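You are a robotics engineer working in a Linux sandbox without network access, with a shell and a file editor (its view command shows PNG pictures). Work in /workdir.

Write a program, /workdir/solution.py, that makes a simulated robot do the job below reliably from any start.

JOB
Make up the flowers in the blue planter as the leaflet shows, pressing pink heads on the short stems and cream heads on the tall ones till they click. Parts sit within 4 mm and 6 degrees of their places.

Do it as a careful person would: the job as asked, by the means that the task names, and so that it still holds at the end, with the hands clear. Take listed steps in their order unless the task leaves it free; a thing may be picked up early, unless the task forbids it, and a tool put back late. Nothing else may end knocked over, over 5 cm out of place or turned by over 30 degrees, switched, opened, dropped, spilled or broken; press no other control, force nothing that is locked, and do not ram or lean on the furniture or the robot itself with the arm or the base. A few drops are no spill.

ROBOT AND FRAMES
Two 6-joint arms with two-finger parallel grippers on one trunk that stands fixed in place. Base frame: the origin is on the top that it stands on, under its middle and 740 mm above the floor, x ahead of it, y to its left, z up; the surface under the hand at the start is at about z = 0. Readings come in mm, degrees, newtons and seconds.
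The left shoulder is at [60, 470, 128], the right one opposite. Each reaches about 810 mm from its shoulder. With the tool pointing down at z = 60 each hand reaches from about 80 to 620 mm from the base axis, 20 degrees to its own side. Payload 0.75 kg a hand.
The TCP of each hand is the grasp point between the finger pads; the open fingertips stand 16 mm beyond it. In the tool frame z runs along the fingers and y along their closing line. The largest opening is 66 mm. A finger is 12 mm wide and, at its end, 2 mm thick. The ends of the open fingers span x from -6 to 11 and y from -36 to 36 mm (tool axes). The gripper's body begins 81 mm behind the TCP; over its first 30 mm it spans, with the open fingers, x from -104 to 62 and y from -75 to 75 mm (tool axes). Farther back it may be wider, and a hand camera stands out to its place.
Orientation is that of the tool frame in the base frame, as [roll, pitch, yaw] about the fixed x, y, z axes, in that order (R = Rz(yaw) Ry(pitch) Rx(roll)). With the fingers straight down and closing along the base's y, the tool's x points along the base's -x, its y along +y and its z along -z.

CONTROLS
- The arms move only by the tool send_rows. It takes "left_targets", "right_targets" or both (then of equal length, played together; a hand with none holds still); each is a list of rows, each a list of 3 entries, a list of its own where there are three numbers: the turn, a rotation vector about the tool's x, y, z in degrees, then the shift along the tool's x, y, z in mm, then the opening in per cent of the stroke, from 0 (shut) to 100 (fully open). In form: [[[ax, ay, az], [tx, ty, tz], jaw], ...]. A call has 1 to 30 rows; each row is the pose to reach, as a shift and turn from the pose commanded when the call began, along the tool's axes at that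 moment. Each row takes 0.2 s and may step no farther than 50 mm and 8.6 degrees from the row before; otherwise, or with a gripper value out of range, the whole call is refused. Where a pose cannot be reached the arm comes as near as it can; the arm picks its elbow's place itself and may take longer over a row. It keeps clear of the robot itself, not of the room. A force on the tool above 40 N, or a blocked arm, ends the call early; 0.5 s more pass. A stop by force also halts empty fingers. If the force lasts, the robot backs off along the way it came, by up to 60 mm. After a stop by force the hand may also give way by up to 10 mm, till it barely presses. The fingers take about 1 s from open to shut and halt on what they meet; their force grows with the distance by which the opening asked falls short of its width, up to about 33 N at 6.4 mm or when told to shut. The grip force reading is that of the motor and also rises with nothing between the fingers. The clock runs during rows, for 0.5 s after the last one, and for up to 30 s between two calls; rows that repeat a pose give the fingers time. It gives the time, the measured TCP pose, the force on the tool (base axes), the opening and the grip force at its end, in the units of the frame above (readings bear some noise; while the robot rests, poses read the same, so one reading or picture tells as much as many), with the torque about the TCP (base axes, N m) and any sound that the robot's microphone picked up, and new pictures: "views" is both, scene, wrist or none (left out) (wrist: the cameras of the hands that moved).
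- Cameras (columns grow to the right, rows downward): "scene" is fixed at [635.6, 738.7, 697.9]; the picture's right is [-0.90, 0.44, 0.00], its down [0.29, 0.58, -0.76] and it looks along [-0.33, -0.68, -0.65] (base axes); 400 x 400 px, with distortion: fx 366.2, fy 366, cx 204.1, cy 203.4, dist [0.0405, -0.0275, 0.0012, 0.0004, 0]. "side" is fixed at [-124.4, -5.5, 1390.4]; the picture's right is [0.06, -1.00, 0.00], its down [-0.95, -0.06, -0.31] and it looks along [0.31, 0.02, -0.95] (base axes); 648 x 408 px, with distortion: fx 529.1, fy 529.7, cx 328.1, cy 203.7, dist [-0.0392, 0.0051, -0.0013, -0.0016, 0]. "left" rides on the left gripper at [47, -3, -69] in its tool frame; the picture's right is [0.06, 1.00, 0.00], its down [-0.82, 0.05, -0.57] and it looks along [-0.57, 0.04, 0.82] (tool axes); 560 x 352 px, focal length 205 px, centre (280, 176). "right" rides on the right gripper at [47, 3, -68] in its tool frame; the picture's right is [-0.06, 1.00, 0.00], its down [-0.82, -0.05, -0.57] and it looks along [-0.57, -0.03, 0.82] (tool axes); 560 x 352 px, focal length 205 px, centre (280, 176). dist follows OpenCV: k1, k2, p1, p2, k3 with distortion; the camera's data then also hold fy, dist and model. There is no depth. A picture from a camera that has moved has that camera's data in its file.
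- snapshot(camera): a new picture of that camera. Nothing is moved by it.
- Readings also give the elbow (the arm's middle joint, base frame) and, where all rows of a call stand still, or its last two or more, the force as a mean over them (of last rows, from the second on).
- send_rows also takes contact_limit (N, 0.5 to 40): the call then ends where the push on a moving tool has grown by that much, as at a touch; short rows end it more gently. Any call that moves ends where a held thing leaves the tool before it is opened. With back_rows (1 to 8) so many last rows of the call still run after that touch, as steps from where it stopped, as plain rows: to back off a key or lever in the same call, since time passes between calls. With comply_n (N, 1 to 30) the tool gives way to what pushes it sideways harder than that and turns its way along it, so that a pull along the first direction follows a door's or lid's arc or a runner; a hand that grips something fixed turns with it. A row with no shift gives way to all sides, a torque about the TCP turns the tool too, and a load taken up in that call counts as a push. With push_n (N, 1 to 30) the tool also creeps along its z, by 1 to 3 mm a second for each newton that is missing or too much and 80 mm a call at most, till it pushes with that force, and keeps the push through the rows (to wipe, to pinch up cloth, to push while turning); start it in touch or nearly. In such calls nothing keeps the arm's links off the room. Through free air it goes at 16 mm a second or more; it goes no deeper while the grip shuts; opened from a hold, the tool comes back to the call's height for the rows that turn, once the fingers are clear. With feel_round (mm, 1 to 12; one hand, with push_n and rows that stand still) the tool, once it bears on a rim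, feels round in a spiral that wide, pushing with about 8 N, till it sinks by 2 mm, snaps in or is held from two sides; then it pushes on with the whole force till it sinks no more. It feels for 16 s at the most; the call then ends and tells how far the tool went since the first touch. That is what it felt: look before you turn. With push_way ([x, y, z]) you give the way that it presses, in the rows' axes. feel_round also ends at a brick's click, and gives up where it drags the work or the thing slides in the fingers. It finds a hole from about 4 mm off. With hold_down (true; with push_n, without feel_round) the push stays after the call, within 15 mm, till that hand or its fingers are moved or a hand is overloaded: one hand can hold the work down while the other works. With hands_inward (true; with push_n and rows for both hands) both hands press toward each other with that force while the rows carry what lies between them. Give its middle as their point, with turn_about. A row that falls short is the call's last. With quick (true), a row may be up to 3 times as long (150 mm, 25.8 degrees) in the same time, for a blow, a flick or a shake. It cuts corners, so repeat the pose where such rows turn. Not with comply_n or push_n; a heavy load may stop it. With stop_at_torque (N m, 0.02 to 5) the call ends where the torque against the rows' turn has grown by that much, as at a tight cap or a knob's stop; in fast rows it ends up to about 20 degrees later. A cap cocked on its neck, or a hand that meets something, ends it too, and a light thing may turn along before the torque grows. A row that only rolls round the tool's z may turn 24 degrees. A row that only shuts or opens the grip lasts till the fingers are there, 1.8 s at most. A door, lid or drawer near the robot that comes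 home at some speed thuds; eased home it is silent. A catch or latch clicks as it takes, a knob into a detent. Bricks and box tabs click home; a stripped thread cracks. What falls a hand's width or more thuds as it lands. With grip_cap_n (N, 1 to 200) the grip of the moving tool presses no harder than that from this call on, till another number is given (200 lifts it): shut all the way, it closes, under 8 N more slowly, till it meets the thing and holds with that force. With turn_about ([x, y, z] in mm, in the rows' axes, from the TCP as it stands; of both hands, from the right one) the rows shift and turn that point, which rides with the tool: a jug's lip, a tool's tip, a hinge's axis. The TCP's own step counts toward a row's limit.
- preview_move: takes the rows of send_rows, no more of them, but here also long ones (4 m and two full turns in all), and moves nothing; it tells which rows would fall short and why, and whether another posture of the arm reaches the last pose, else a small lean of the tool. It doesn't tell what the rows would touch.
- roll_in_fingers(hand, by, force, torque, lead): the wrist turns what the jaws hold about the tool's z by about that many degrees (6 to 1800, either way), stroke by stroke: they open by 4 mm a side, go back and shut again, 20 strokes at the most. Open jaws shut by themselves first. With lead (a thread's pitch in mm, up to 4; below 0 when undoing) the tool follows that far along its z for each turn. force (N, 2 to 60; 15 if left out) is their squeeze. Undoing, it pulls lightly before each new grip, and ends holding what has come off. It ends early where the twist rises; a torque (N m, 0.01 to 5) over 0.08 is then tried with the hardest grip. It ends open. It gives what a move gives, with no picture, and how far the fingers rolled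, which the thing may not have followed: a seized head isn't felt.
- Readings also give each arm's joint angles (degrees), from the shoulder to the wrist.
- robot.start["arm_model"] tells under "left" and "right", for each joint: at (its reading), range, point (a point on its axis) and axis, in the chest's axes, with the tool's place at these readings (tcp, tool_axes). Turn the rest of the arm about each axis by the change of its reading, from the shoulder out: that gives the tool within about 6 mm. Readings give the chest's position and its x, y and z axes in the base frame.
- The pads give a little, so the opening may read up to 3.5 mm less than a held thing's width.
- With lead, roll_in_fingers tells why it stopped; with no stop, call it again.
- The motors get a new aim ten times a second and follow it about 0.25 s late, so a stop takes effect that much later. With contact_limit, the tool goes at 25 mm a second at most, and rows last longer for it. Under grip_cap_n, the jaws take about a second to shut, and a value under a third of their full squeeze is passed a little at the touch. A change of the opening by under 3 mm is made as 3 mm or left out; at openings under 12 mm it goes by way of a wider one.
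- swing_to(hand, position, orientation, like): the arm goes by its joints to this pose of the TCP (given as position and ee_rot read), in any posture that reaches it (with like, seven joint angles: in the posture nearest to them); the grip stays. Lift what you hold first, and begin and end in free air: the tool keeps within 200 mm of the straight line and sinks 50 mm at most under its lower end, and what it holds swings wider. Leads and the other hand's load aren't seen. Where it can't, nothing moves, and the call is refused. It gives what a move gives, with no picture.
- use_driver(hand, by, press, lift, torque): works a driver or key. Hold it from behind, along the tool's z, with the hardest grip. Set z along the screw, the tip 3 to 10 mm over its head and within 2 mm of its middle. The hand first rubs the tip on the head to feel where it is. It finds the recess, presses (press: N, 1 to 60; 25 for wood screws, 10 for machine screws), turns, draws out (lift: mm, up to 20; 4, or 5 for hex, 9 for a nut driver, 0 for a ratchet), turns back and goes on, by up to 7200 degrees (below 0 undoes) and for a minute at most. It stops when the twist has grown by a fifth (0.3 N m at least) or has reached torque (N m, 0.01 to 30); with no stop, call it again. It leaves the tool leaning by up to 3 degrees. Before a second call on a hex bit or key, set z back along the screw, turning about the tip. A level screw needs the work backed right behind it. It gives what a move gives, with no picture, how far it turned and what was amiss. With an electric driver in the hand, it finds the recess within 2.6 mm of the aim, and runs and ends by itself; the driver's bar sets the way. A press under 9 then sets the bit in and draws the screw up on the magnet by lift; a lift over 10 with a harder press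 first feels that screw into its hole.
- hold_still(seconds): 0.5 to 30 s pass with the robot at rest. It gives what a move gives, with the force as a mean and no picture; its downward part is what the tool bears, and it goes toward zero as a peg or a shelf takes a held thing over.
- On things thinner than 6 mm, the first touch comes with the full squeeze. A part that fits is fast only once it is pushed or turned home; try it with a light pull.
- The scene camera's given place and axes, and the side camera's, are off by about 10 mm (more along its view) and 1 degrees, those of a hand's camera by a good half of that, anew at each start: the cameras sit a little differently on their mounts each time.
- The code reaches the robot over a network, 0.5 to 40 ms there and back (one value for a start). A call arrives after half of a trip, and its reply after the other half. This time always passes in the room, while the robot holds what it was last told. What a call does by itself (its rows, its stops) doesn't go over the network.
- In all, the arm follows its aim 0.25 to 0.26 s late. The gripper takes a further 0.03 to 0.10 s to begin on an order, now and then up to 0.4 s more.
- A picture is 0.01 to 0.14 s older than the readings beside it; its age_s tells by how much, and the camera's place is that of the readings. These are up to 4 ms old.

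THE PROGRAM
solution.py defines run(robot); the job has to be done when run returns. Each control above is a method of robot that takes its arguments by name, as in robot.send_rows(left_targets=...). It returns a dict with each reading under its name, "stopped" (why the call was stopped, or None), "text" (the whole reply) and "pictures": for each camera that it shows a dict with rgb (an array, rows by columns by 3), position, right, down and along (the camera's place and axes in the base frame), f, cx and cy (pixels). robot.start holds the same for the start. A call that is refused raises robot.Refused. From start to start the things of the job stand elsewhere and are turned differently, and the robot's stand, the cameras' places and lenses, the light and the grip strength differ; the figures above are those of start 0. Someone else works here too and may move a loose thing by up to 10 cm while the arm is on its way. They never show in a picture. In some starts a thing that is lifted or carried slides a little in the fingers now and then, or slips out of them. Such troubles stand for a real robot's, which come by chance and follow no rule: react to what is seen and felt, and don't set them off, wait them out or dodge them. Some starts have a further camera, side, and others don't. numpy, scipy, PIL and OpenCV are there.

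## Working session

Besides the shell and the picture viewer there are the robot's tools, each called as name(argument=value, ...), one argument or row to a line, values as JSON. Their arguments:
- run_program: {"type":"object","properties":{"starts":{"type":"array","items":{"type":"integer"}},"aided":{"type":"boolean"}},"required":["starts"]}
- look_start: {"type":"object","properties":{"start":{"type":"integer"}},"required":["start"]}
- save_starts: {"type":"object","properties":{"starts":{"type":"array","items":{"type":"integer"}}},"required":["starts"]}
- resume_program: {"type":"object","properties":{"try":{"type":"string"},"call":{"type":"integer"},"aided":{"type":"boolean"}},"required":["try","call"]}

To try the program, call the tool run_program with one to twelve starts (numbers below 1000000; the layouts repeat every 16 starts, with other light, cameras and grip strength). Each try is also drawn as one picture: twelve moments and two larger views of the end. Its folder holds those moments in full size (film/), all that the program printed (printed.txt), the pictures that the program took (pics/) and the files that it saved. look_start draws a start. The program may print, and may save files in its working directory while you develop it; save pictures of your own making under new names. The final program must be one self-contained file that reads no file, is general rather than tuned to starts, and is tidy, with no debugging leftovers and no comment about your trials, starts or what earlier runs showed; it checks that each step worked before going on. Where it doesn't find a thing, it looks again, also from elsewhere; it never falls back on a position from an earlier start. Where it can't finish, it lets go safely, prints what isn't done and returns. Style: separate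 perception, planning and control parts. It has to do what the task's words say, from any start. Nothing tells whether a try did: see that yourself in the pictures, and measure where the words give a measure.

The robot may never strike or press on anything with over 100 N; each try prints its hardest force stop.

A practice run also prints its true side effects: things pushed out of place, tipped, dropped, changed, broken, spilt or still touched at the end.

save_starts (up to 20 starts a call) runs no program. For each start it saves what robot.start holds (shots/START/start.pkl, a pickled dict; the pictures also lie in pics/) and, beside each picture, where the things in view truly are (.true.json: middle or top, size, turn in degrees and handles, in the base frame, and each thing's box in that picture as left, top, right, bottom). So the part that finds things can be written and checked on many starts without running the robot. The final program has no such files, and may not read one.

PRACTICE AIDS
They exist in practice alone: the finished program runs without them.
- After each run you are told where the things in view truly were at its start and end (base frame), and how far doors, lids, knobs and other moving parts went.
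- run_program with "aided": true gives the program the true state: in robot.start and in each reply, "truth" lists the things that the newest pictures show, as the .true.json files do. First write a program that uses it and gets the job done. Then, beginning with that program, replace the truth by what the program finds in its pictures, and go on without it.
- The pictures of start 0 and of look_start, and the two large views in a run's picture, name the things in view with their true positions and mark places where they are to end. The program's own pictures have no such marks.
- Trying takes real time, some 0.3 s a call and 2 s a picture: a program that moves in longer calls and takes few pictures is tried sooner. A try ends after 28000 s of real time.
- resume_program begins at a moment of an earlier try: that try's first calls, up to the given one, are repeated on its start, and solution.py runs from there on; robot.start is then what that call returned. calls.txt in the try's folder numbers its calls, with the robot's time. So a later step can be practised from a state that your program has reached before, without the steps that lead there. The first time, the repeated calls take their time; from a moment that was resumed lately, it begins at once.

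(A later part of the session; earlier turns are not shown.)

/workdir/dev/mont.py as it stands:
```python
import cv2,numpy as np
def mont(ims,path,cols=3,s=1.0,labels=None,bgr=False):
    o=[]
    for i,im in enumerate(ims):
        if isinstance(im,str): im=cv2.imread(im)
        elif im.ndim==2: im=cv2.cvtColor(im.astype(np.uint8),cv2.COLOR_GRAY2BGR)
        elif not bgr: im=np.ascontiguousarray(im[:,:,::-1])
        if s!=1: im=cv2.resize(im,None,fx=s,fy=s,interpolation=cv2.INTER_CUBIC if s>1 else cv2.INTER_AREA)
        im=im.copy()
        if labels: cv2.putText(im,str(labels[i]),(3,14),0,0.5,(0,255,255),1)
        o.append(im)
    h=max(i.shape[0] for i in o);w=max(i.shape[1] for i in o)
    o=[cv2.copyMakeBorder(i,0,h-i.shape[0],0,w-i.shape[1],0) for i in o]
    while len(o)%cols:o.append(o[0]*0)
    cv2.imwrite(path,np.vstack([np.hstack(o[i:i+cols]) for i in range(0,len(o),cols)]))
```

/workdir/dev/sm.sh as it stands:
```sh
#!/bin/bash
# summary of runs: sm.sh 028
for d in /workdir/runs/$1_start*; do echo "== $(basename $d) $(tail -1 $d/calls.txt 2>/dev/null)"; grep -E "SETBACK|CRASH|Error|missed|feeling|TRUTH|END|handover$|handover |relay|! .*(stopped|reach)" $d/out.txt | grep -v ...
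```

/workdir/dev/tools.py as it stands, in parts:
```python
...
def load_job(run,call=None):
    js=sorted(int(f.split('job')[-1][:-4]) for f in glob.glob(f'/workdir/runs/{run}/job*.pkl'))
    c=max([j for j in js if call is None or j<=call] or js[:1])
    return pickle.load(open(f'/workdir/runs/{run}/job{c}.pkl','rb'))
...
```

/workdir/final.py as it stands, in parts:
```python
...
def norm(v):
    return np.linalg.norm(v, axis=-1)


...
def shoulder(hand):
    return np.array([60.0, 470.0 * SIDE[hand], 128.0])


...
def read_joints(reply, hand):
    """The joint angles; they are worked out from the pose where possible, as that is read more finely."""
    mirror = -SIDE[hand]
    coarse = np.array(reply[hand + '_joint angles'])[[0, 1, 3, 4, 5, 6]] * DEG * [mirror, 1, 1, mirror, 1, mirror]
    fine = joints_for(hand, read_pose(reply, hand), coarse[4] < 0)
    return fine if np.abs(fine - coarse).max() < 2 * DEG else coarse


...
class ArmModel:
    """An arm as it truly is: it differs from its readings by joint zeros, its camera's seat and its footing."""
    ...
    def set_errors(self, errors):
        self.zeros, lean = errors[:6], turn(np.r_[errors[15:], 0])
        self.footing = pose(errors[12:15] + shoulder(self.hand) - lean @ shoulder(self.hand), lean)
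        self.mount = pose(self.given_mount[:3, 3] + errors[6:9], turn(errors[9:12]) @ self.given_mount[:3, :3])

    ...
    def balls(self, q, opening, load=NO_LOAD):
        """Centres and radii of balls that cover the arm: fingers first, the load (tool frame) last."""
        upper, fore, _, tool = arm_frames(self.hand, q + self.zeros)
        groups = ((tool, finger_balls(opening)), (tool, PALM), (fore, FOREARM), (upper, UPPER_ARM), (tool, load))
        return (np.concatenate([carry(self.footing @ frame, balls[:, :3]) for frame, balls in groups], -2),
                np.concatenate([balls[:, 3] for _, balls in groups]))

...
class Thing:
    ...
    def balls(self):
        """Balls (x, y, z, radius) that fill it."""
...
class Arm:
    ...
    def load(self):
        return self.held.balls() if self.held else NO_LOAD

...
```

run_program(
  starts=[2,12],
  aided=true,
)

```text
start 2: the program ran to its end; ended at 2017 s after 1145 calls; force stops 0; side effects: none; picture: runs/029_start2/film.png
truly, at the start (base frame, mm): blue stoneware planter middle [167.0, 45.0, 22.0], turned -87.0 degrees; drilled oak block middle [353.0, 16.0, 25.0], turned -100.0 degrees; leaf sprig middle [214.0, -149.0, 26.0], turned -129.0 degrees; leaf sprig middle [480.0, -115.0, 26.0], turned 37.0 degrees; leaf sprig middle [471.0, -235.0, 26.0], turned -176.0 degrees; leaf sprig middle [98.0, -268.0, 26.0], turned 133.0 degrees; short flower stem middle [355.0, -204.0, 73.0], turned -90.0 degrees; short flower stem middle [355.0, -270.0, 73.0], turned -90.0 degrees; short flower stem middle [355.0, -336.0, 73.0], turned -90.0 degrees; tall flower stem middle [413.0, -174.0, 97.0], turned -90.0 degrees; tall flower stem middle [413.0, -240.0, 97.0], turned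 -90.0 degrees; tall flower stem middle [413.0, -306.0, 97.0], turned -90.0 degrees; tall flower stem middle [413.0, -371.0, 97.0], turned -90.0 degrees; pink flower head middle [427.0, 197.0, 30.0], turned -161.0 degrees; pink flower head middle [174.0, 237.0, 20.0], turned 160.0 degrees; pink flower head middle [544.0, 297.0, 20.0], turned -82.0 degrees
truly, at the end (base frame, mm): blue stoneware planter middle [167.0, 45.0, 22.0], turned -87.0 degrees; drilled oak block middle [166.0, 44.0, 33.0], turned -87.0 degrees; leaf sprig middle [144.0, 149.0, 69.0], turned 78.0 degrees; leaf sprig middle [152.0, 9.0, 69.0], turned -162.0 degrees; leaf sprig middle [156.0, -61.0, 69.0], turned 78.0 degrees; leaf sprig middle [148.0, 79.0, 69.0], turned -150.0 degrees; short flower stem middle [153.0, -27.0, 75.0], turned -41.0 degrees; short flower stem middle [151.0, 43.0, 75.0], turned -41.0 degrees; short flower stem middle [146.0, 114.0, 75.0], turned -57.0 degrees; tall flower stem middle [187.0, -61.0, 99.0], turned -68.0 degrees; tall flower stem middle [183.0, 11.0, 99.0], turned -54.0 degrees; tall flower stem middle [180.0, 80.0, 99.0], turned -23.0 degrees; tall flower stem middle [176.0, 150.0, 99.0], turned 18.0 degrees; pink flower head middle [152.0, 41.0, 153.0], turned -143.0 degrees; pink flower head middle [146.0, 114.0, 153.0], turned 149.0 degrees; pink flower head middle [152.0, -29.0, 153.0], turned -140.0 degrees
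sprig: the sprig is not where it was
sprig: the left arm was held up on its way
sprig: the sprig is not where it was
sprig: the sprig is not where it was
sprig: the left arm was held up on its way
sprig: the sprig is not where it was
sprig: the sprig is not where it was
sprig: the sprig is not where it was
sprig: the sprig has slipped in the fingers
pink head: the pink head missed its stem
The arrangement is made up.

start 12: the program ran to its end; ended at 3172 s after 1639 calls; force stops 0; side effects: none; picture: runs/029_start12/film.png
truly, at the start (base frame, mm): blue stoneware planter middle [185.0, -30.0, 22.0], turned -90.0 degrees; drilled oak block middle [335.0, -30.0, 25.0], turned -90.0 degrees; leaf sprig middle [418.0, 125.0, 30.0], turned -91.0 degrees; leaf sprig middle [512.0, -324.0, 26.0], turned -16.0 degrees; leaf sprig middle [223.0, -25.0, 48.0], turned 53.0 degrees; leaf sprig middle [-2.0, -194.0, 26.0], turned 101.0 degrees; short flower stem middle [308.0, -243.0, 73.0], turned -95.0 degrees; short flower stem middle [303.0, -309.0, 73.0], turned -95.0 degrees; short flower stem middle [297.0, -375.0, 73.0], turned -95.0 degrees; tall flower stem middle [368.0, -218.0, 97.0], turned -95.0 degrees; tall flower stem middle [363.0, -284.0, 97.0], turned -95.0 degrees; tall flower stem middle [357.0, -349.0, 97.0], turned -95.0 degrees; tall flower stem middle [352.0, -414.0, 97.0], turned -95.0 degrees; pink flower head middle [92.0, 24.0, 20.0], turned 161.0 degrees; pink flower head middle [418.0, -40.0, 20.0], turned 0.0 degrees; pink flower head middle [69.0, 192.0, 20.0], turned 18.0 degrees
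truly, at the end (base frame, mm): blue stoneware planter middle [185.0, -30.0, 22.0], turned -90.0 degrees; drilled oak block middle [185.0, -31.0, 33.0], turned -90.0 degrees; leaf sprig middle [169.0, -136.0, 69.0], turned 175.0 degrees; leaf sprig middle [168.0, -66.0, 69.0], turned 106.0 degrees; leaf sprig middle [168.0, 74.0, 69.0], turned -8.0 degrees; leaf sprig middle [169.0, 4.0, 69.0], turned -166.0 degrees; short flower stem middle [169.0, -101.0, 75.0], turned -32.0 degrees; short flower stem middle [169.0, -31.0, 75.0], turned -50.0 degrees; short flower stem middle [169.0, 39.0, 75.0], turned -44.0 degrees; tall flower stem middle [200.0, -134.0, 99.0], turned -46.0 degrees; tall flower stem middle [199.0, -65.0, 99.0], turned -45.0 degrees; tall flower stem middle [199.0, 5.0, 99.0], turned -45.0 degrees; tall flower stem middle [199.0, 75.0, 99.0], turned -37.0 degrees; pink flower head middle [92.0, 24.0, 20.0], turned 161.0 degrees; pink flower head middle [169.0, -31.0, 153.0], turned 31.0 degrees; pink flower head middle [169.0, 39.0, 153.0], turned 34.0 degrees
block: the sprig is not where it was
sprig: the sprig is not where it was
sprig: the sprig is not where it was
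pink head: the left arm was held up on a straight move
pink head: the left arm was held up on a straight move
pink head: the left arm was held up on a straight move
pink head: the left arm was held up on a straight move
pink head: the left arm was held up on a straight move
pink head: the left arm was held up on a straight move
pink head: the left arm was held up on a straight move
pink head: the left arm was held up on a straight move
pink head: the left arm was held up on a straight move
pink head: the left arm was held up on a straight move
cream head: the cream head is not where it was
cream head: the cream head missed its stem
cream head: the cream head missed its stem
cream head: the cream head missed its stem
cream head: the cream head missed its stem
cream head: the tall stem is not where it was
cream head: the left arm was held up on its way
cream head: the tall stem is not where it was
cream head: the left arm was held up on its way
cream head: the cream head and its place cannot be seen well
tall stem: it is no longer to be seen in its place
pink head: the left arm has no free way
pink head: the left arm was held up on a straight move
pink head: the left arm was held up on a straight move
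pink head: the left arm was held up on a straight move
pink head: the left arm was held up on a straight move
pink head: the left arm was held up on a straight move
pink head: the left arm was held up on a straight move
pink head: the left arm was held up on a straight move
pink head: the left arm was held up on a straight move
pink head: the left arm was held up on a straight move
cream head: the cream head is not where it was
cream head: no loose cream head is in sight
Not done: pink head at hole 6 (not fitted), cream head at hole 11 (not fitted)
```

```bash
cd /workdir; dev/sm.sh 029
```

```text
== 029_start12 1639 3172.4 s snapshot
88 SETBACK the sprig is not where it was
117 HOLD sprig left 5.7  relay
182 SETBACK the sprig is not where it was
209 SETBACK the sprig is not where it was
622    ! send_rows {'left hand out of reach, approached as far as the arm can': "row 2 (row 2: the arm would meet the robot's body; short by 9.0 mm and 0.0 degrees)"}
625 SETBACK the left arm was held up on a straight move
632    ! send_rows {'left hand out of reach, approached as far as the arm can': "row 1 (row 1: the arm would meet the robot's body; short by 7.0 mm and 0.0 degrees)"}
635 SETBACK the left arm was held up on a straight move
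641    ! send_rows {'left hand out of reach, approached as far as the arm can': "row 2 (row 2: the arm would meet the robot's body; short by 10.0 mm and 0.0 degrees)"}
644 SETBACK the left arm was held up on a straight move
651    ! send_rows {'left hand out of reach, approached as far as the arm can': "row 1 (row 1: the arm would meet the robot's body; short by 6.0 mm and 0.0 degrees)"}
654 SETBACK the left arm was held up on a straight move
658    ! send_rows {'left hand out of reach, approached as far as the arm can': "row 6 (row 6: the arm would meet the robot's body; short by 4.0 mm and 0.0 degrees)"}
661 SETBACK the left arm was held up on a straight move
667    ! send_rows {'left hand out of reach, approached as far as the arm can': "row 2 (row 2: the arm would meet the robot's body; short by 10.0 mm and 0.0 degrees)"}
670 SETBACK the left arm was held up on a straight move
677    ! send_rows {'left hand out of reach, approached as far as the arm can': "row 1 (row 1: the arm would meet the robot's body; short by 8.0 mm and 0.0 degrees)"}
680 SETBACK the left arm was held up on a straight move
684    ! send_rows {'left hand out of reach, approached as far as the arm can': "row 6 (row 6: the arm would meet the robot's body; short by 5.0 mm and 0.0 degrees)"}
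687 SETBACK the left arm was held up on a straight move
693    ! send_rows {'left hand out of reach, approached as far as the arm can': "row 2 (row 2: the arm would meet the robot's body; short by 10.0 mm and 0.0 degrees)"}
696 SETBACK the left arm was held up on a straight move
702    ! send_rows {'left hand out of reach, approached as far as the arm can': "row 2 (row 2: the arm would meet the robot's body; short by 8.0 mm and 0.0 degrees)"}
705 SETBACK the left arm was held up on a straight move
1040 SETBACK the cream head is not where it was
1070 HOLD cream head left 5.4 handover 
1117 SETBACK the cream head missed its stem
1143 SETBACK the cream head missed its stem
1177 SETBACK the cream head missed its stem
1206 SETBACK the cream head missed its stem
1214 SETBACK the tall stem is not where it was
1226    ! send_rows {'left hand out of reach, approached as far as the arm can': "row 11 (row 11: the arm would meet the robot's body; short by 35.0 mm and 3.0 degrees)"}
1226 SETBACK the left arm was held up on its way
1236 SETBACK the tall stem is not where it was
1249    ! send_rows {'left hand out of reach, approached as far as the arm can': "row 11 (row 11: the arm would meet the robot's body; short by 35.0 mm and 3.0 degrees)"}
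1249 SETBACK the left arm was held up on its way
1271 SETBACK the cream head and its place cannot be seen well
1271 HOLD cream head right 5.8  relay
1306 SETBACK the left arm has no free way
1311    ! send_rows {'left hand out of reach, approached as far as the arm can': "row 6 (row 6: the arm would meet the robot's body; short by 10.0 mm and 0.0 degrees)"}
1314 SETBACK the left arm was held up on a straight move
1320    ! send_rows {'left hand out of reach, approached as far as the arm can': "row 2 (row 2: the arm would meet the robot's body; short by 9.0 mm and 0.0 degrees)"}
1323 SETBACK the left arm was held up on a straight move
1330    ! send_rows {'left hand out of reach, approached as far as the arm can': "row 1 (row 1: the arm would meet the robot's body; short by 7.0 mm and 0.0 degrees)"}
1333 SETBACK the left arm was held up on a straight move
1337    ! send_rows {'left hand out of reach, approached as far as the arm can': "row 6 (row 6: the arm would meet the robot's body; short by 7.0 mm and 1.0 degrees)"}
1340 SETBACK the left arm was held up on a straight move
1346    ! send_rows {'left hand out of reach, approached as far as the arm can': "row 1 (row 1: the arm would meet the robot's body; short by 7.0 mm and 0.0 degrees)"}
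1349 SETBACK the left arm was held up on a straight move
1356    ! send_rows {'left hand out of reach, approached as far as the arm can': "row 1 (row 1: the arm would meet the robot's body; short by 8.0 mm and 0.0 degrees)"}
1359 SETBACK the left arm was held up on a straight move
1363    ! send_rows {'left hand out of reach, approached as far as the arm can': "row 6 (row 6: the arm would meet the robot's body; short by 6.0 mm and 1.0 degrees)"}
1366 SETBACK the left arm was held up on a straight move
1372    ! send_rows {'left hand out of reach, approached as far as the arm can': "row 1 (row 1: the arm would meet the robot's body; short by 5.0 mm and 0.0 degrees)"}
1375 SETBACK the left arm was held up on a straight move
1382    ! send_rows {'left hand out of reach, approached as far as the arm can': "row 1 (row 1: the arm would meet the robot's body; short by 8.0 mm and 0.0 degrees)"}
1385 SETBACK the left arm was held up on a straight move
1427 SETBACK the cream head is not where it was
1446 SETBACK no loose cream head is in sight
1638 END t=3172 cpu=374
1639 TRUTH block:1,0,0 sprig:1,0,0 sprig:1,0,0 sprig:1,0,0 sprig:1,0,0 short:1,0,0 short:1,0,0 short:1,0,0 tall:1,0,2 tall:2,0,1 tall:2,0,2 tall:2,0,1 pink:79,-132,0!! pi
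== 029_start2 1145 2017.4 s snapshot
133 SETBACK the sprig is not where it was
147    ! send_rows {'left hand out of reach, approached as far as the arm can': "row 24 (row 24: the arm can't take that pose from this posture; short by 4.0 mm and 1.0 d
147 SETBACK the left arm was held up on its way
159 SETBACK the sprig is not where it was
228 SETBACK the sprig is not where it was
245    ! send_rows {'left hand out of reach, approached as far as the arm can': "row 18 (row 18: the arm would meet the robot's body; short by 14.0 mm and 3.0 degrees)"}
245 SETBACK the left arm was held up on its way
257 SETBACK the sprig is not where it was
326 SETBACK the sprig is not where it was
354 SETBACK the sprig is not where it was
389 SETBACK the sprig has slipped in the fingers
429 HOLD sprig right 6.7 handover 
685 SETBACK the pink head missed its stem
806 feeling at -0.05 [ 1.5 -2.  -0. ]
817    ! send_rows {'stopped': 'stopped in row 3 (right hand): it sank and bears again, or is held from two sides; the commanded pose is now the measured one', 'the right
1144 END t=2016 cpu=186
1145 TRUTH block:1,0,0 sprig:2,0,0 sprig:1,0,0 sprig:1,0,0 sprig:1,0,0 short:2,0,2 short:1,0,1 short:1,0,0 tall:2,0,1 tall:2,0,1 tall:1,0,0 tall:2,0,0 pink:3,1,1 pink:1,1
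```

View /workdir/runs/029_start2/film.png

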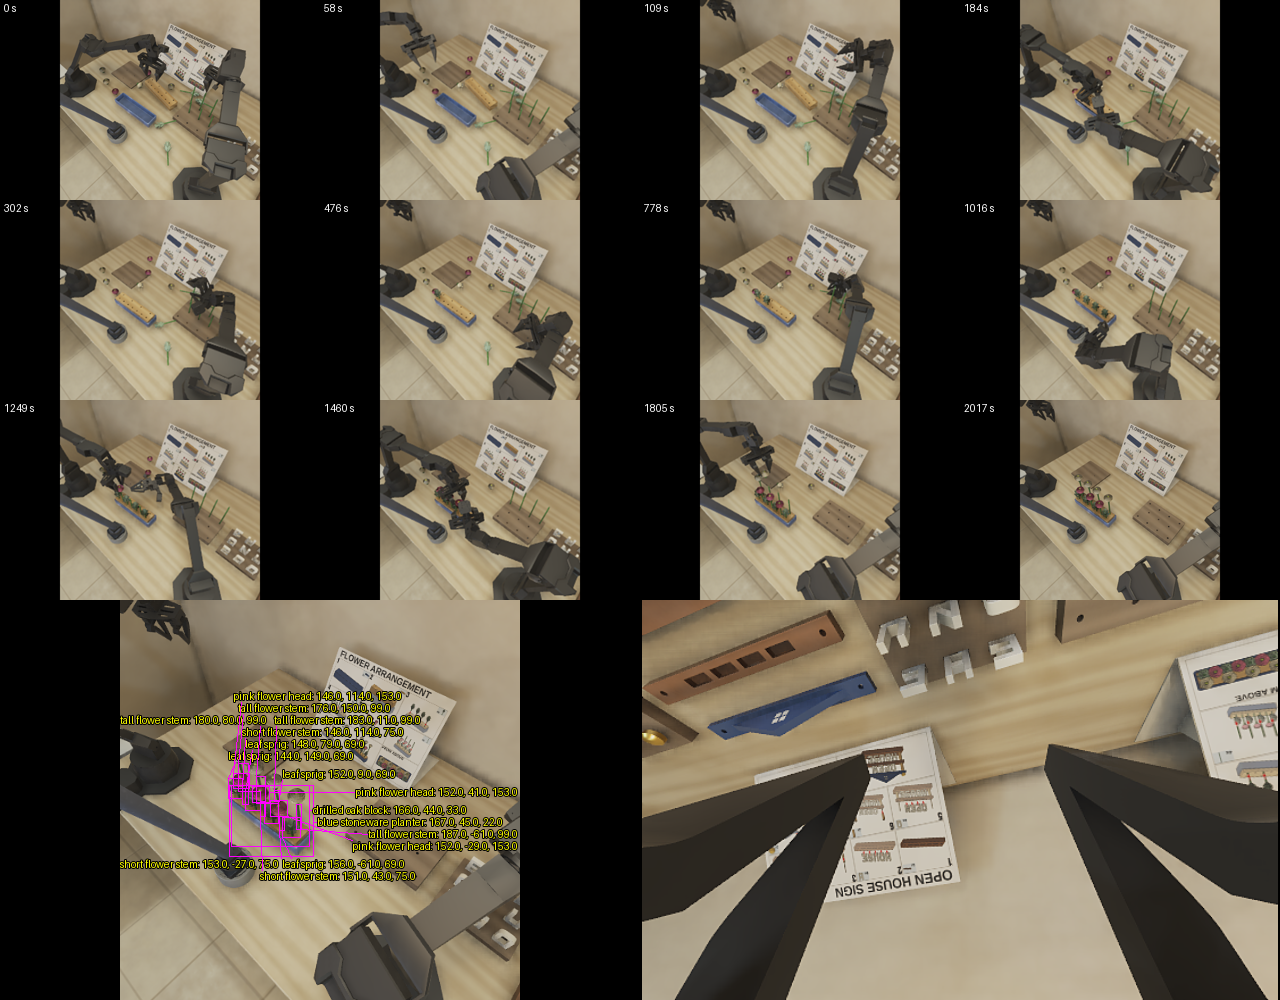

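```bash
cd /workdir; grep -nE "confirm|SETBACK|PICK|found|STEP" runs/029_start2/out.txt | head -70 | cut -c1-200; cat dev/sh.py
```

```text
2:78 STEP block None t=123 cpu=27
3:78 PICK block [357.  19.  26.] left 1 1.9  
6:80 confirm block 0.93 232 [ 1.5  0.6 -2.1] [ 0.15 -0.05  0.13]
7:83 confirm block 0.9 509 [-0.2 -0.3 -1.8] [-0.1   0.   -0.05]
8:85 confirm block 0.89 300 [-0.   0.1 -1.6] [ 0.11 -0.17  0.04]
55:123 STEP sprig 0 t=220 cpu=36
56:123 PICK sprig [ 102. -265.   27.] right 0.2 1.7  
61:126 confirm sprig 1 56 [0.9 1.3 0.6] [-0. -2.  0.]
62:129 confirm sprig 1 119 [ 0.54 -0.36  0.06] [0.21 0.71 0.  ]
63:131 confirm sprig 0 0 [0. 0. 0.] [0. 0. 0.]
64:133 SETBACK the sprig is not where it was
83:147 SETBACK the left arm was held up on its way
84:147 PICK sprig [ 101. -264.   26.] right 0.5 2  
89:152 confirm sprig 1 58 [ 1.1 -1.4  0.3] [ 1.2 -0.4 -0. ]
90:155 confirm sprig 1 110 [-1.7 -1.1  1.4] [ 1.1 -1.6  0. ]
91:157 confirm sprig 0 0 [0. 0. 0.] [0. 0. 0.]
92:159 SETBACK the sprig is not where it was
117:177 found [[sprig [ 101. -264.   27.] [ 0.73  0.67 -0.13]] [sprig [ 218. -146.   27.] [-0.81  0.57 -0.13]]]
118:177 PICK sprig [ 218. -146.   27.] left 1.4 2.7  
121:180 confirm sprig 1 114 [ 0.07 -0.81 -0.27] [-0.11 -0.28 -0.  ]
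122:183 confirm sprig 0.87 260 [ 2.1  1.1 -0.7] [ 1.6 -2.7 -0. ]
123:185 confirm sprig 1 91 [-1.2 -1.6  0.3] [-0.8  1.3 -0. ]
161:217 STEP sprig 2 t=436 cpu=51
162:217 PICK sprig [ 101. -264.   27.] right 0.3 1.3  
167:221 confirm sprig 1 55 [ 0.81 -0.23  0.77] [-0.8 -2.3  0. ]
168:224 confirm sprig 1 116 [-0.9  0.1  1. ] [ 0.08 -0.25  0.  ]
169:226 confirm sprig 0 0 [0. 0. 0.] [0. 0. 0.]
170:228 SETBACK the sprig is not where it was
192:245 SETBACK the left arm was held up on its way
193:245 PICK sprig [ 102. -262.   27.] right 0.5 1.6  
198:250 confirm sprig 1 57 [ 1.3 -2.6  0.1] [1.6 0.1 0. ]
199:253 confirm sprig 1 107 [-3.4 -1.8  2.3] [ 1.5 -1.9  0. ]
200:255 confirm sprig 0 0 [0. 0. 0.] [0. 0. 0.]
201:257 SETBACK the sprig is not where it was
226:276 found [[sprig [ 101. -264.   26.] [ 0.73  0.67 -0.12]]]
227:276 PICK sprig [ 101. -264.   26.] right 0.1 1.9  
230:278 confirm sprig 1 115 [ 0.3  -0.74  0.71] [ 0.35 -0.58 -0.  ]
231:281 confirm sprig 1 273 [-1.2 -0.7  1. ] [-0.19  0.45 -0.  ]
232:283 confirm sprig 1 92 [-0.68 -0.77  0.94] [-0.09  0.36 -0.  ]
269:315 STEP sprig 4 t=683 cpu=93
270:315 PICK sprig [ 485. -112.   27.] right 2.9 3.7  
275:319 confirm sprig 1 57 [ 0.73 -0.84  0.54] [ 0.6 -2.  -0. ]
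276:322 confirm sprig 1 109 [-0.83 -0.23  0.26] [ 0.32 -0.88  0.  ]
277:324 confirm sprig 0 0 [0. 0. 0.] [0. 0. 0.]
278:326 SETBACK the sprig is not where it was
303:344 found [[tall stem [ 418. -302.   94.] [ 0.03 -0.03  1.  ]] [short stem [ 360. -266.   70.] [-0. -0.  1.]] [tall stem [ 417. -171.   96.] [ 0.03 -0.03  1.  ]] [sprig [ 485. -112.   27.] [ 0.55 
304:344 PICK sprig [ 485. -112.   27.] right 3.3 4.1  
307:347 confirm sprig 1 56 [0.89 0.46 0.87] [ 1.2 -2.7  0. ]
308:350 confirm sprig 1 113 [-0.9 -0.2  1.3] [-0.15 -0.13 -0.  ]
309:352 confirm sprig 0 0 [0. 0. 0.] [0. 0. 0.]
310:354 SETBACK the sprig is not where it was
335:372 found [[tall stem [ 418. -302.   94.] [ 0.03 -0.03  1.  ]] [short stem [ 360. -266.   70.] [-0. -0.  1.]] [tall stem [ 417. -171.   94.] [ 0.03 -0.02  1.  ]] [sprig [ 485. -112.   27.] [ 0.55 
336:372 PICK sprig [ 485. -112.   27.] right 5.8 6.6  
339:374 confirm sprig 1 99 [0.21 0.01 0.73] [ 0.3 -1.1 -0. ]
340:377 confirm sprig 0.98 248 [-5.9 -1.7  4.8] [-0.3  1.1 -0. ]
341:379 confirm sprig 0.97 160 [-0.69  0.61 -0.39] [ 0.28 -0.91  0.  ]
355:389 SETBACK the sprig has slipped in the fingers
388:416 STEP sprig 6 t=913 cpu=115
389:416 PICK sprig [ 475. -232.   27.] right 1.9 8.4 handover 
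394:419 confirm sprig 1 45 [-0.2 -1.6  0.1] [ 1.3  1.  -0. ]
395:422 confirm sprig 1 88 [-0.5   0.01 -0.72] [-0.19  0.45 -0.  ]
396:424 confirm sprig 1 41 [ 0.3  0.1 -1.2] [ 0.06  0.19 -0.  ]
449:475 STEP short stem 1 t=1009 cpu=122
450:475 PICK short stem [ 360. -333.   70.] right 0 0.8  
455:479 confirm short stem 0.79 96 [ 0.4 -0.9  1.3] [0.64 0.33 0.  ]
456:482 confirm short stem 0.75 222 [ 0.69 -0.01  0.72] [-0.5  -0.83  0.  ]
457:484 confirm short stem 0.73 159 [-0.58  0.12  0.53] [-0.8 -1.1  0. ]
494:515 STEP short stem 3 t=1079 cpu=130
495:515 PICK short stem [ 360. -266.   70.] right 0 0.6  
500:518 confirm short stem 1 97 [-0.7 -1.1  1.3] [1.3 0.5 0. ]
import sys,glob,cv2,numpy as np
from mont import mont
run=sys.argv[1]; lo,hi=int(sys.argv[2]),int(sys.argv[3]); tags=sys.argv[4].split(',') if len(sys.argv)>4 and sys.argv[4]!='all' else None
ims=[]
for f in sorted(glob.glob(f'/workdir/runs/{run}/s_*.jpg')):
    p=f.split('/')[-1][:-4].split('_')
    if lo<=int(p[1])<=hi and (not tags or p[3] in tags):
        im=cv2.imread(f); ims+=[im[:,k:k+330] for k in range(0,im.shape[1],330)]
sc=float(sys.argv[5]) if len(sys.argv)>5 else .75
mont(ims,'/workdir/v/a.png',min(len(ims),int(1500/(330*sc))),sc,bgr=True); print(len(ims))
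```

```bash
cd /workdir/dev; cat pp.py; python pp.py 029_start2 126 129 131 324 374 377 379; sed -n '336,360p' ../runs/029_start2/out.txt | cut -c1-220
```

```text
"""pp.py RUN call call ... : the program's pictures at these calls (a-b = all in range) -> v/a.png"""
from tools import *
run=sys.argv[1]; want=[]
for a in sys.argv[2:]:
    want+=list(range(int(a.split('-')[0]),int(a.split('-')[-1])+1))
S=stream(run,min(want),max(want)); ims=[]
for c in want:
    for h,p in S.get(c,(0,0,{'pictures':{}}))[2]['pictures'].items():
        im=p['rgb'].copy(); cv2.putText(im,f'{c} {h}',(3,14),0,.5,(255,255,0)); ims.append(im)
mont(ims,'/workdir/v/a.png',min(len(ims),3),1.0 if len(ims)<=4 else .9); print(len(ims))
7
372 PICK sprig [ 485. -112.   27.] right 5.8 6.6  
372 move right [[5 -10 94 18 84 28] [22 36 75 43 73 60]]
373    off [-0.05 -0.38  0.45 -0.13 -0.36  0.03]
374 confirm sprig 1 99 [0.21 0.01 0.73] [ 0.3 -1.1 -0. ]
377 confirm sprig 0.98 248 [-5.9 -1.7  4.8] [-0.3  1.1 -0. ]
379 confirm sprig 0.97 160 [-0.69  0.61 -0.39] [ 0.28 -0.91  0.  ]
379       creep [-2.3  6.1 -6.3] [-6.4 -4.   0.3]
380       creep [-0.8  4.  -4.8] [-5.6 -2.   0.9]
381       creep [ 0.1  2.2 -1.4] [-5.3 -3.   0.6]
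382       creep [0.58 0.66 0.14] [-5.2 -3.6  1.1]
383 closed 3.7 33.3 [41.   0.  37.1] [-0.81 -0.   -0.59]
384 HOLD sprig right 0.7  
384 move right [[25 13 65 42 87 80] [68 5 114 63 34 -86]]
386    off [-0.07 -0.21  0.19  0.11 -0.14 -0.38]
386 move left [[-49 15 101 -54 73 43]]
387    off [ 0.3  -0.49  0.37  0.46 -0.07  0.18]
387 viewpoint left [ 70. 123.  91.]
388 gauge [1 82 0.96] [1 77 1]
388    goal [159.7   8.3  62.2] change [ 2.7 -3.8  3.7] sd 3.89 tilt [-0.58  0.44]
389 SETBACK the sprig has slipped in the fingers
389 HOLD sprig right 0.8  
389 move left [[15 -30 100 0 90 0]]
390    off [-0.54 -0.13  0.03  0.08  0.19 -0.5 ]
390 move right [[60 17 96 55 67 -99]]
391    off [ 0.07 -0.37  0.4  -0.33 -0.3   0.09]
```

View /workdir/v/a.png

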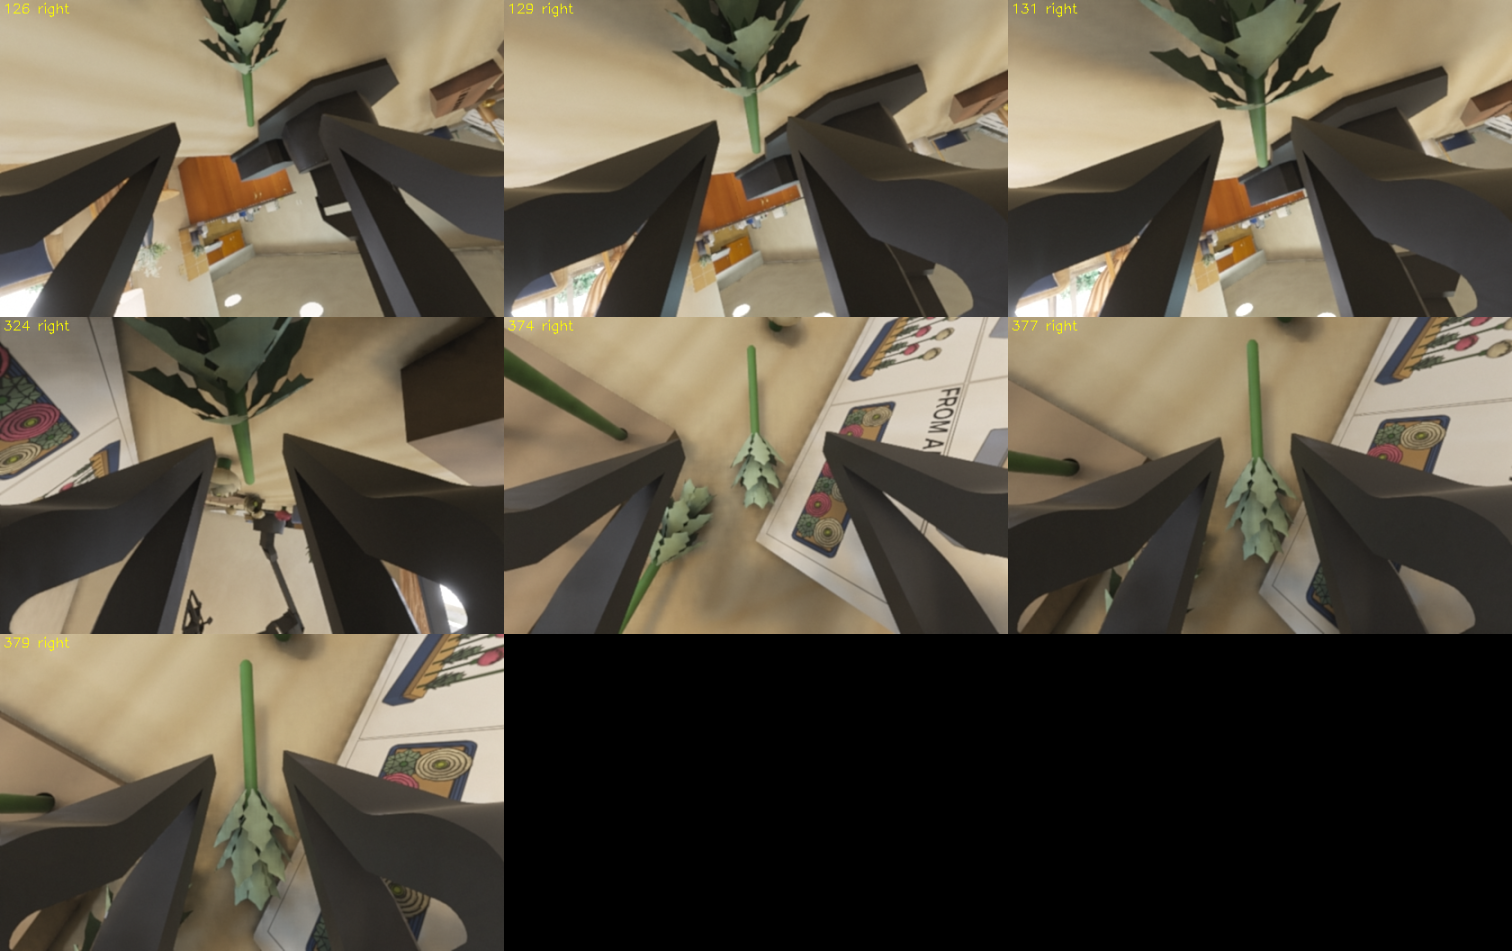

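```bash
cd /workdir/dev; sed -n 1,200p tools.py | cut -c1-220; grep -n "preview" *.py | cut -c1-200 | head; awk '$1>=612 && $1<=645' ../runs/029_start12/out.txt | cut -c1-200 | grep -v creep
```

```text
import sys,pickle,time,json,glob; sys.path.insert(0,'/workdir/src'); sys.path.insert(0,'/workdir/dev')
import importlib,os
for _m in sorted(os.listdir('/workdir/src')):
    if _m.endswith('.py'): exec(f'from {_m[:-3]} import *')
from mont import mont
np.set_printoptions(linewidth=200,suppress=True,precision=2)
def old_views(run,E=None,tag=''):
    L=pickle.load(open(f'/workdir/runs/{run}/log.pkl','rb')); E=E or {h:ArmModel(h,L[0]) for h in SIDE}; V=[]
    for l in L[1:]:
        for h,p in l.get('pictures',{}).items():
            if h in SIDE and l['tag'].startswith(tag):
                v=View(E,h,l); v.l=l; v.tag=l['tag']; V.append(v)
    return E,V
def open_mask0(v):
    dark=(cv2.blur(v.rgb.max(2),(3,3))<70).astype(np.uint8); dark[:120]=0
    dark=cv2.morphologyEx(dark,cv2.MORPH_OPEN,np.ones((5,5),np.uint8))
    return cv2.dilate(dark,np.ones((3,3),np.uint8))==0
def ortho(v,origin,ex,ey,w,h,res=0.25):
    """picture resampled on a plane: origin at the centre, ex right, ey up"""
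    a=(np.arange(int(w/res))+.5)*res-w/2;b=h/2-(np.arange(int(h/res))+.5)*res
    P=np.array(origin,float)+a[None,:,None]*np.array(ex,float)+b[:,None,None]*np.array(ey,float)
    uv,d=v.project(P); uv[d<1]=-9
    return cv2.remap(v.rgb,uv[...,0].astype(np.float32),uv[...,1].astype(np.float32),cv2.INTER_CUBIC)
def grid(im,w,h,res,step=10,x0=0,y0=0):
    im=im.copy();o=im.copy()
    for x in np.arange(np.ceil((x0-w/2)/step)*step,x0+w/2,step):
        c=int(round((x-x0+w/2)/res-.5));cv2.line(o,(c,0),(c,im.shape[0]),(255,255,255),1);cv2.putText(im,'%d'%x,(c+1,im.shape[0]-3),0,.35,(255,255,0),1)
    for y in np.arange(np.ceil((y0-h/2)/step)*step,y0+h/2,step):
        c=int(round((h/2-(y-y0))/res-.5));cv2.line(o,(0,c),(im.shape[1],c),(255,255,255),1);cv2.putText(im,'%d'%y,(1,c-2),0,.35,(255,255,0),1)
    return cv2.addWeighted(im,.7,o,.3,0)
def survey_run(s): return f'01{5 if s<8 else 6}_start{s}'
def all_truth(L):
    T={}
    for l in L:
        t=l.get('truth') or []
        for a in (t['things'] if isinstance(t,dict) else t): T[(a['name'],tuple(a['centre']))]=a
    return list(T.values())
def true_axis(a): return np.sin(a['tilt']*DEG)*heading((a['yaw']-90)*DEG)+np.cos(a['tilt']*DEG)*UP
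def load_survey(s):
    E,P=pickle.load(open(f'/workdir/runs/{survey_run(s)}/cal.pkl','rb'))
    L=pickle.load(open(f'/workdir/runs/{survey_run(s)}/log.pkl','rb'))
    V=old_views(survey_run(s),E,'survey')[1]
    for h in SIDE: E[h].table_colour=measure_table_colour([v for v in V if v.hand==h])
    return E,V,all_truth(L[:20]),P
def level_warp(v,im,z,res=2,x0=-120,x1=860,y0=-720,y1=720):
    xs=np.arange(x1,x0,-res);ys=np.arange(y1,y0,-res)
    P=np.stack(np.broadcast_arrays(xs[:,None],ys[None],z),-1); uv,d=v.project(P); uv[d<1]=-9
    return cv2.remap(im,uv[...,0].astype(np.float32),uv[...,1].astype(np.float32),cv2.INTER_LINEAR,borderValue=[np.nan]*4)

def overlay(v,frame,shape,zoom=5,pad=10,size=None,edges=True):
    o=list(outline(v,frame,shape)); 
    c=v.project(carry(frame,np.vstack([p.corners for p in shape])))[0]
    lo=np.clip(c.min(0)-pad,0,[550,342]).astype(int); hi=np.clip(c.max(0)+pad,lo+8,[560,352]).astype(int)
    if size: zoom=size/max(hi-lo)
    im=np.clip(v.rgb[lo[1]:hi[1],lo[0]:hi[0]]*(170/v.model.table_colour),0,255).astype(np.uint8)
    im=cv2.resize(im,None,fx=zoom,fy=zoom,interpolation=cv2.INTER_CUBIC)
    for piece,P,px,n in o:
        m,w=find_edges(v,piece.colour,px,n,1.5)
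        for p,nn,mm,ww in zip(px,n,m,w):
            cv2.circle(im,tuple(((p-lo+.5)*zoom).astype(int)),1,(255,255,0) if ww>.5 else (255,0,0),-1)
    return im
def true_frame(a,O=np.zeros(3)):
    c=np.array(a['centre'])+O; n=a['name']
    if 'planter' in n or 'block' in n: return pose(c-UP*a['size'][2]/2,axis_turn(2,a['yaw']*DEG))
    ax=true_axis(a); return upright_frame(c-ax*a['size'][2]/2,ax)
def kind_of(a):
    n=a['name']
    for k,w in (('planter','planter'),('block','block'),('sprig','sprig'),('short stem','short'),('tall stem','tall'),('pink head','pink'),('cream head','cream')):
        if w in n: return k

def stream(run,lo=0,hi=10**9):
    """{call: (name,args,reply)} with decoded pictures"""
    out={}
    with open(f'/workdir/runs/{run}/log.pkl','rb') as f:
        while True:
            try: c,n,k,d=pickle.load(f)
            except EOFError: break
            if c>hi: break
            if c>=lo:
                d['pictures']={h:dict(p,rgb=cv2.imdecode(p['rgb'],1)) for h,p in d['pictures'].items()}
                out[c]=(n,k,d)
    return out
def load_job(run,call=None):
    js=sorted(int(f.split('job')[-1][:-4]) for f in glob.glob(f'/workdir/runs/{run}/job*.pkl'))
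    c=max([j for j in js if call is None or j<=call] or js[:1])
    return pickle.load(open(f'/workdir/runs/{run}/job{c}.pkl','rb'))
def set_reply(job,S,call):
    rep=dict(job.rig.link.reply)
    for c in sorted(S):
        if c<=call: rep.update(S[c][2])
    job.rig.link.reply=rep
def truths(d,word=''):
    t=d.get('truth') or []
    return [a for a in (t['things'] if isinstance(t,dict) else t) if word in a['name']]
615 shows pink head 0.82 83 [-1.1 -1.2 -0.1]
615 STEP pink head 5 t=1066 cpu=89
615 PICK pink head [96. 23. 21.] left 7.5 10.8  
615 move right [[62 -14 107 13 55 0] [-15 -30 100 0 90 0]]
616    off [ 0.2   0.12  0.17 -0.07  0.01  0.19]
616 move left [[-96 -19 149 -28 -40 -105] [-101 -17 150 30 -8 -114] [-96 -3 141 116 17 -125]]
617    off [ 0.1  -0.57  0.32 -0.37 -0.57  0.1 ]
618 confirm pink head 0.97 98 [-0.45 -0.44 -0.46] [2.1 1.3 0. ]
621 confirm pink head 0.9 225 [ 0.34 -0.38 -0.45] [2.7 1.3 0. ]
622    ! send_rows {'left hand out of reach, approached as far as the arm can': "row 2 (row 2: the arm would meet the robot's body; short by 9.0 mm and 0.0 degrees)"}
625 SETBACK the left arm was held up on a straight move
625 PICK pink head [97. 22. 20.] left 8.4 11.8  
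625 move left [[-96 -18 144 -22 1 24] [-96 -13 145 -63 -13 55] [-96 -3 141 -63 -16 55]]
627    off [-0.03 -0.45  0.44  0.84  0.11 -0.92]
628 confirm pink head 0.97 98 [-0.5  -0.1  -0.52] [2.9 1.3 0. ]
631 confirm pink head 0.88 230 [ 0.03  0.77 -0.29] [2.8 1.3 0. ]
632    ! send_rows {'left hand out of reach, approached as far as the arm can': "row 1 (row 1: the arm would meet the robot's body; short by 7.0 mm and 0.0 degrees)"}
635 SETBACK the left arm was held up on a straight move
635 PICK pink head [96. 22. 20.] left 10.9 14.3  
635 move left [[-96 -15 146 -48 -11 40] [-96 -3 141 117 17 -125]]
636    off [-0.1  -0.5   0.18 -0.71 -0.51  0.71]
637 confirm pink head 0.98 98 [ 0.03 -0.24 -0.22] [2.1 1.  0. ]
640 confirm pink head 0.92 227 [-0.05  0.11 -0.42] [ 2.8  1.5 -0. ]
641    ! send_rows {'left hand out of reach, approached as far as the arm can': "row 2 (row 2: the arm would meet the robot's body; short by 10.0 mm and 0.0 degrees)"}
644 SETBACK the left arm was held up on a straight move
644 PICK pink head [97. 21. 20.] left 11.6 15  
644 move left [[-96 -18 144 -23 1 24] [-96 -13 145 -63 -13 55] [-96 -3 141 -63 -16 55]]
```

```bash
cd /workdir/dev; cat > t35.py <<'E'
"""self-collision events: where the arm stood and what was near"""
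from tools import *
import re
for run in sys.argv[1:]:
    calls=[int(l.split()[0]) for l in open(f'/workdir/runs/{run}/out.txt') if 'out of reach' in l]
    if not calls: continue
    job=load_job(run); seen=0
    with open(f'/workdir/runs/{run}/log.pkl','rb') as f:
        while True:
            try: c,n,k,d=pickle.load(f)
            except EOFError: break
            if c in calls:
                key=[x for x in d if 'out of reach' in x][0]; h=key.split()[0]; o=OTHER[h]
                m=ArmModel.__new__(ArmModel); m.hand=h; m.given_mount=np.eye(4); m.set_errors(0*m.SPREAD)
                q=read_joints(d,h); C,R=m.balls(q,d[h+'_width'])
                pole=norm(C[:,:2])-R; i=pole.argmin(); own=norm((C-shoulder(h))[:HAND_BALLS,:2])-R[:HAND_BALLS]; j=own.argmin()
                print(run,c,d[key][:75],'q',(q/DEG).round(),'pole',pole[i].round(),i,C[i].round(),'own',own[j].round(),j,C[j].round(),'w',d[h+'_width'])
    print(job.rig.link.models['left'].zeros/DEG,FINGER_BALLS,HAND_BALLS)
E
python t35.py 029_start2 029_start12 028_start0 028_start3 028_start6 028_start9 | cut -c1-260; cat xp.py | head -5; grep -rn "preview" ../runs/*/calls.txt | cut -d: -f1 | uniq -c
```

```text
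029_start2 147 row 24 (row 24: the arm can't take that pose from this posture; short by 4. q [-45.  14.  70. 101.   0.   5.] pole 325.0 73 [357.  43. 423.] own 386.0 78 [362. 164. 437.] w 66.0
029_start2 245 row 18 (row 18: the arm would meet the robot's body; short by 14.0 mm and 3 q [-124.   -7.   96.   40.   62. -154.] pole 76.0 0 [-73.  27. 323.] own 272.0 73 [-21. 175. 378.] w 66.0
[ 0.88 -0.14  0.34 -1.79 -1.18 -2.43] 56 79
029_start12 622 row 2 (row 2: the arm would meet the robot's body; short by 9.0 mm and 0.0  q [ -94.    7.  136.  136.   17. -143.] pole 51.0 36 [35. 50. 73.] own 234.0 78 [ 43. 192. 179.] w 52.0
029_start12 632 row 1 (row 1: the arm would meet the robot's body; short by 7.0 mm and 0.0  q [-93.   6. 136. -45. -16.  38.] pole 54.0 30 [38. 49. 68.] own 231.0 78 [ 43. 196. 182.] w 52.0
029_start12 641 row 2 (row 2: the arm would meet the robot's body; short by 10.0 mm and 0.0 q [ -93.    7.  136.  139.   17. -145.] pole 51.0 36 [35. 51. 74.] own 233.0 78 [ 45. 193. 179.] w 52.0
029_start12 651 row 1 (row 1: the arm would meet the robot's body; short by 6.0 mm and 0.0  q [-94.   6. 137. -43. -16.  37.] pole 54.0 0 [46. 32. 46.] own 229.0 78 [ 43. 198. 182.] w 52.0
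029_start12 658 row 6 (row 6: the arm would meet the robot's body; short by 4.0 mm and 0.0  q [-91.   9. 144. -12. -33.  10.] pole 59.0 0 [45. 41. 41.] own 199.0 78 [ 54. 227. 149.] w 52.0
029_start12 667 row 2 (row 2: the arm would meet the robot's body; short by 10.0 mm and 0.0 q [ -93.    7.  136.  139.   17. -145.] pole 51.0 36 [35. 51. 75.] own 233.0 78 [ 45. 193. 180.] w 52.0
029_start12 677 row 1 (row 1: the arm would meet the robot's body; short by 8.0 mm and 0.0  q [-94.   6. 137. -44. -16.  38.] pole 54.0 30 [36. 50. 69.] own 229.0 78 [ 42. 198. 183.] w 52.0
029_start12 684 row 6 (row 6: the arm would meet the robot's body; short by 5.0 mm and 0.0  q [-91.   9. 144. -11. -33.   9.] pole 59.0 0 [44. 42. 40.] own 198.0 78 [ 54. 228. 149.] w 52.0
029_start12 693 row 2 (row 2: the arm would meet the robot's body; short by 10.0 mm and 0.0 q [ -93.    7.  136.  138.   17. -144.] pole 51.0 36 [35. 51. 73.] own 234.0 78 [ 44. 193. 179.] w 52.0
029_start12 702 row 2 (row 2: the arm would meet the robot's body; short by 8.0 mm and 0.0  q [ -93.    8.  136.  138.   18. -144.] pole 51.0 36 [36. 49. 73.] own 235.0 78 [ 44. 192. 178.] w 52.0
029_start12 1226 row 11 (row 11: the arm would meet the robot's body; short by 35.0 mm and 3 q [-130.   16.   54.   59.  103.  150.] pole 62.0 4 [-44.  46. 410.] own 323.0 73 [-149.  180.  404.] w 64.0
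029_start12 1249 row 11 (row 11: the arm would meet the robot's body; short by 35.0 mm and 3 q [-130.   16.   54.   59.  103.  150.] pole 63.0 4 [-44.  47. 409.] own 323.0 73 [-150.  181.  403.] w 64.0
029_start12 1311 row 6 (row 6: the arm would meet the robot's body; short by 10.0 mm and 0.0 q [-96.   8. 144. -25. -34.  16.] pole 57.0 0 [40. 42. 46.] own 198.0 78 [ 35. 229. 152.] w 52.0
029_start12 1320 row 2 (row 2: the arm would meet the robot's body; short by 9.0 mm and 0.0  q [ -94.    7.  135.  131.   19. -140.] pole 50.0 36 [35. 50. 73.] own 235.0 78 [ 39. 192. 178.] w 52.0
029_start12 1330 row 1 (row 1: the arm would meet the robot's body; short by 7.0 mm and 0.0  q [-94.   6. 136. -43. -16.  37.] pole 54.0 30 [36. 50. 68.] own 230.0 78 [ 43. 197. 182.] w 52.0
029_start12 1337 row 6 (row 6: the arm would meet the robot's body; short by 7.0 mm and 1.0  q [-93.   8. 144. -16. -33.  12.] pole 59.0 0 [43. 43. 42.] own 197.0 78 [ 48. 229. 150.] w 52.0
029_start12 1346 row 1 (row 1: the arm would meet the robot's body; short by 7.0 mm and 0.0  q [ -95.    7.  136.  131.   19. -140.] pole 51.0 36 [33. 52. 76.] own 232.0 78 [ 36. 195. 181.] w 52.0
029_start12 1356 row 1 (row 1: the arm would meet the robot's body; short by 8.0 mm and 0.0  q [-94.   6. 137. -43. -17.  37.] pole 55.0 0 [46. 32. 45.] own 228.0 78 [ 42. 199. 182.] w 52.0
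029_start12 1363 row 6 (row 6: the arm would meet the robot's body; short by 6.0 mm and 1.0  q [-93.   8. 144. -16. -33.  12.] pole 59.0 0 [44. 42. 42.] own 198.0 78 [ 48. 228. 150.] w 52.0
029_start12 1372 row 1 (row 1: the arm would meet the robot's body; short by 5.0 mm and 0.0  q [-93.   7. 137. 141.  18.  33.] pole 54.0 5 [49. 27. 47.] own 227.0 78 [ 44. 199. 177.] w 52.0
029_start12 1382 row 1 (row 1: the arm would meet the robot's body; short by 8.0 mm and 0.0  q [ -94.    6.  138.  -40.  -17. -146.] pole 55.0 5 [45. 33. 48.] own 223.0 78 [ 42. 204. 179.] w 52.0
[ 1.71  0.    0.11 -4.06 -0.5  -0.96] 56 79
"""experiment mover that works in the calibrated frame"""
import sys,os; sys.path.insert(0,'/workdir/dev')
from tools import *
SKIP=('left_','right_','chest','text','truth','pictures','clock','arm_model')
class X:
      1 ../runs/003_start0/calls.txt
      1 ../runs/010_start0/calls.txt
    520 ../runs/014_start0/calls.txt
```

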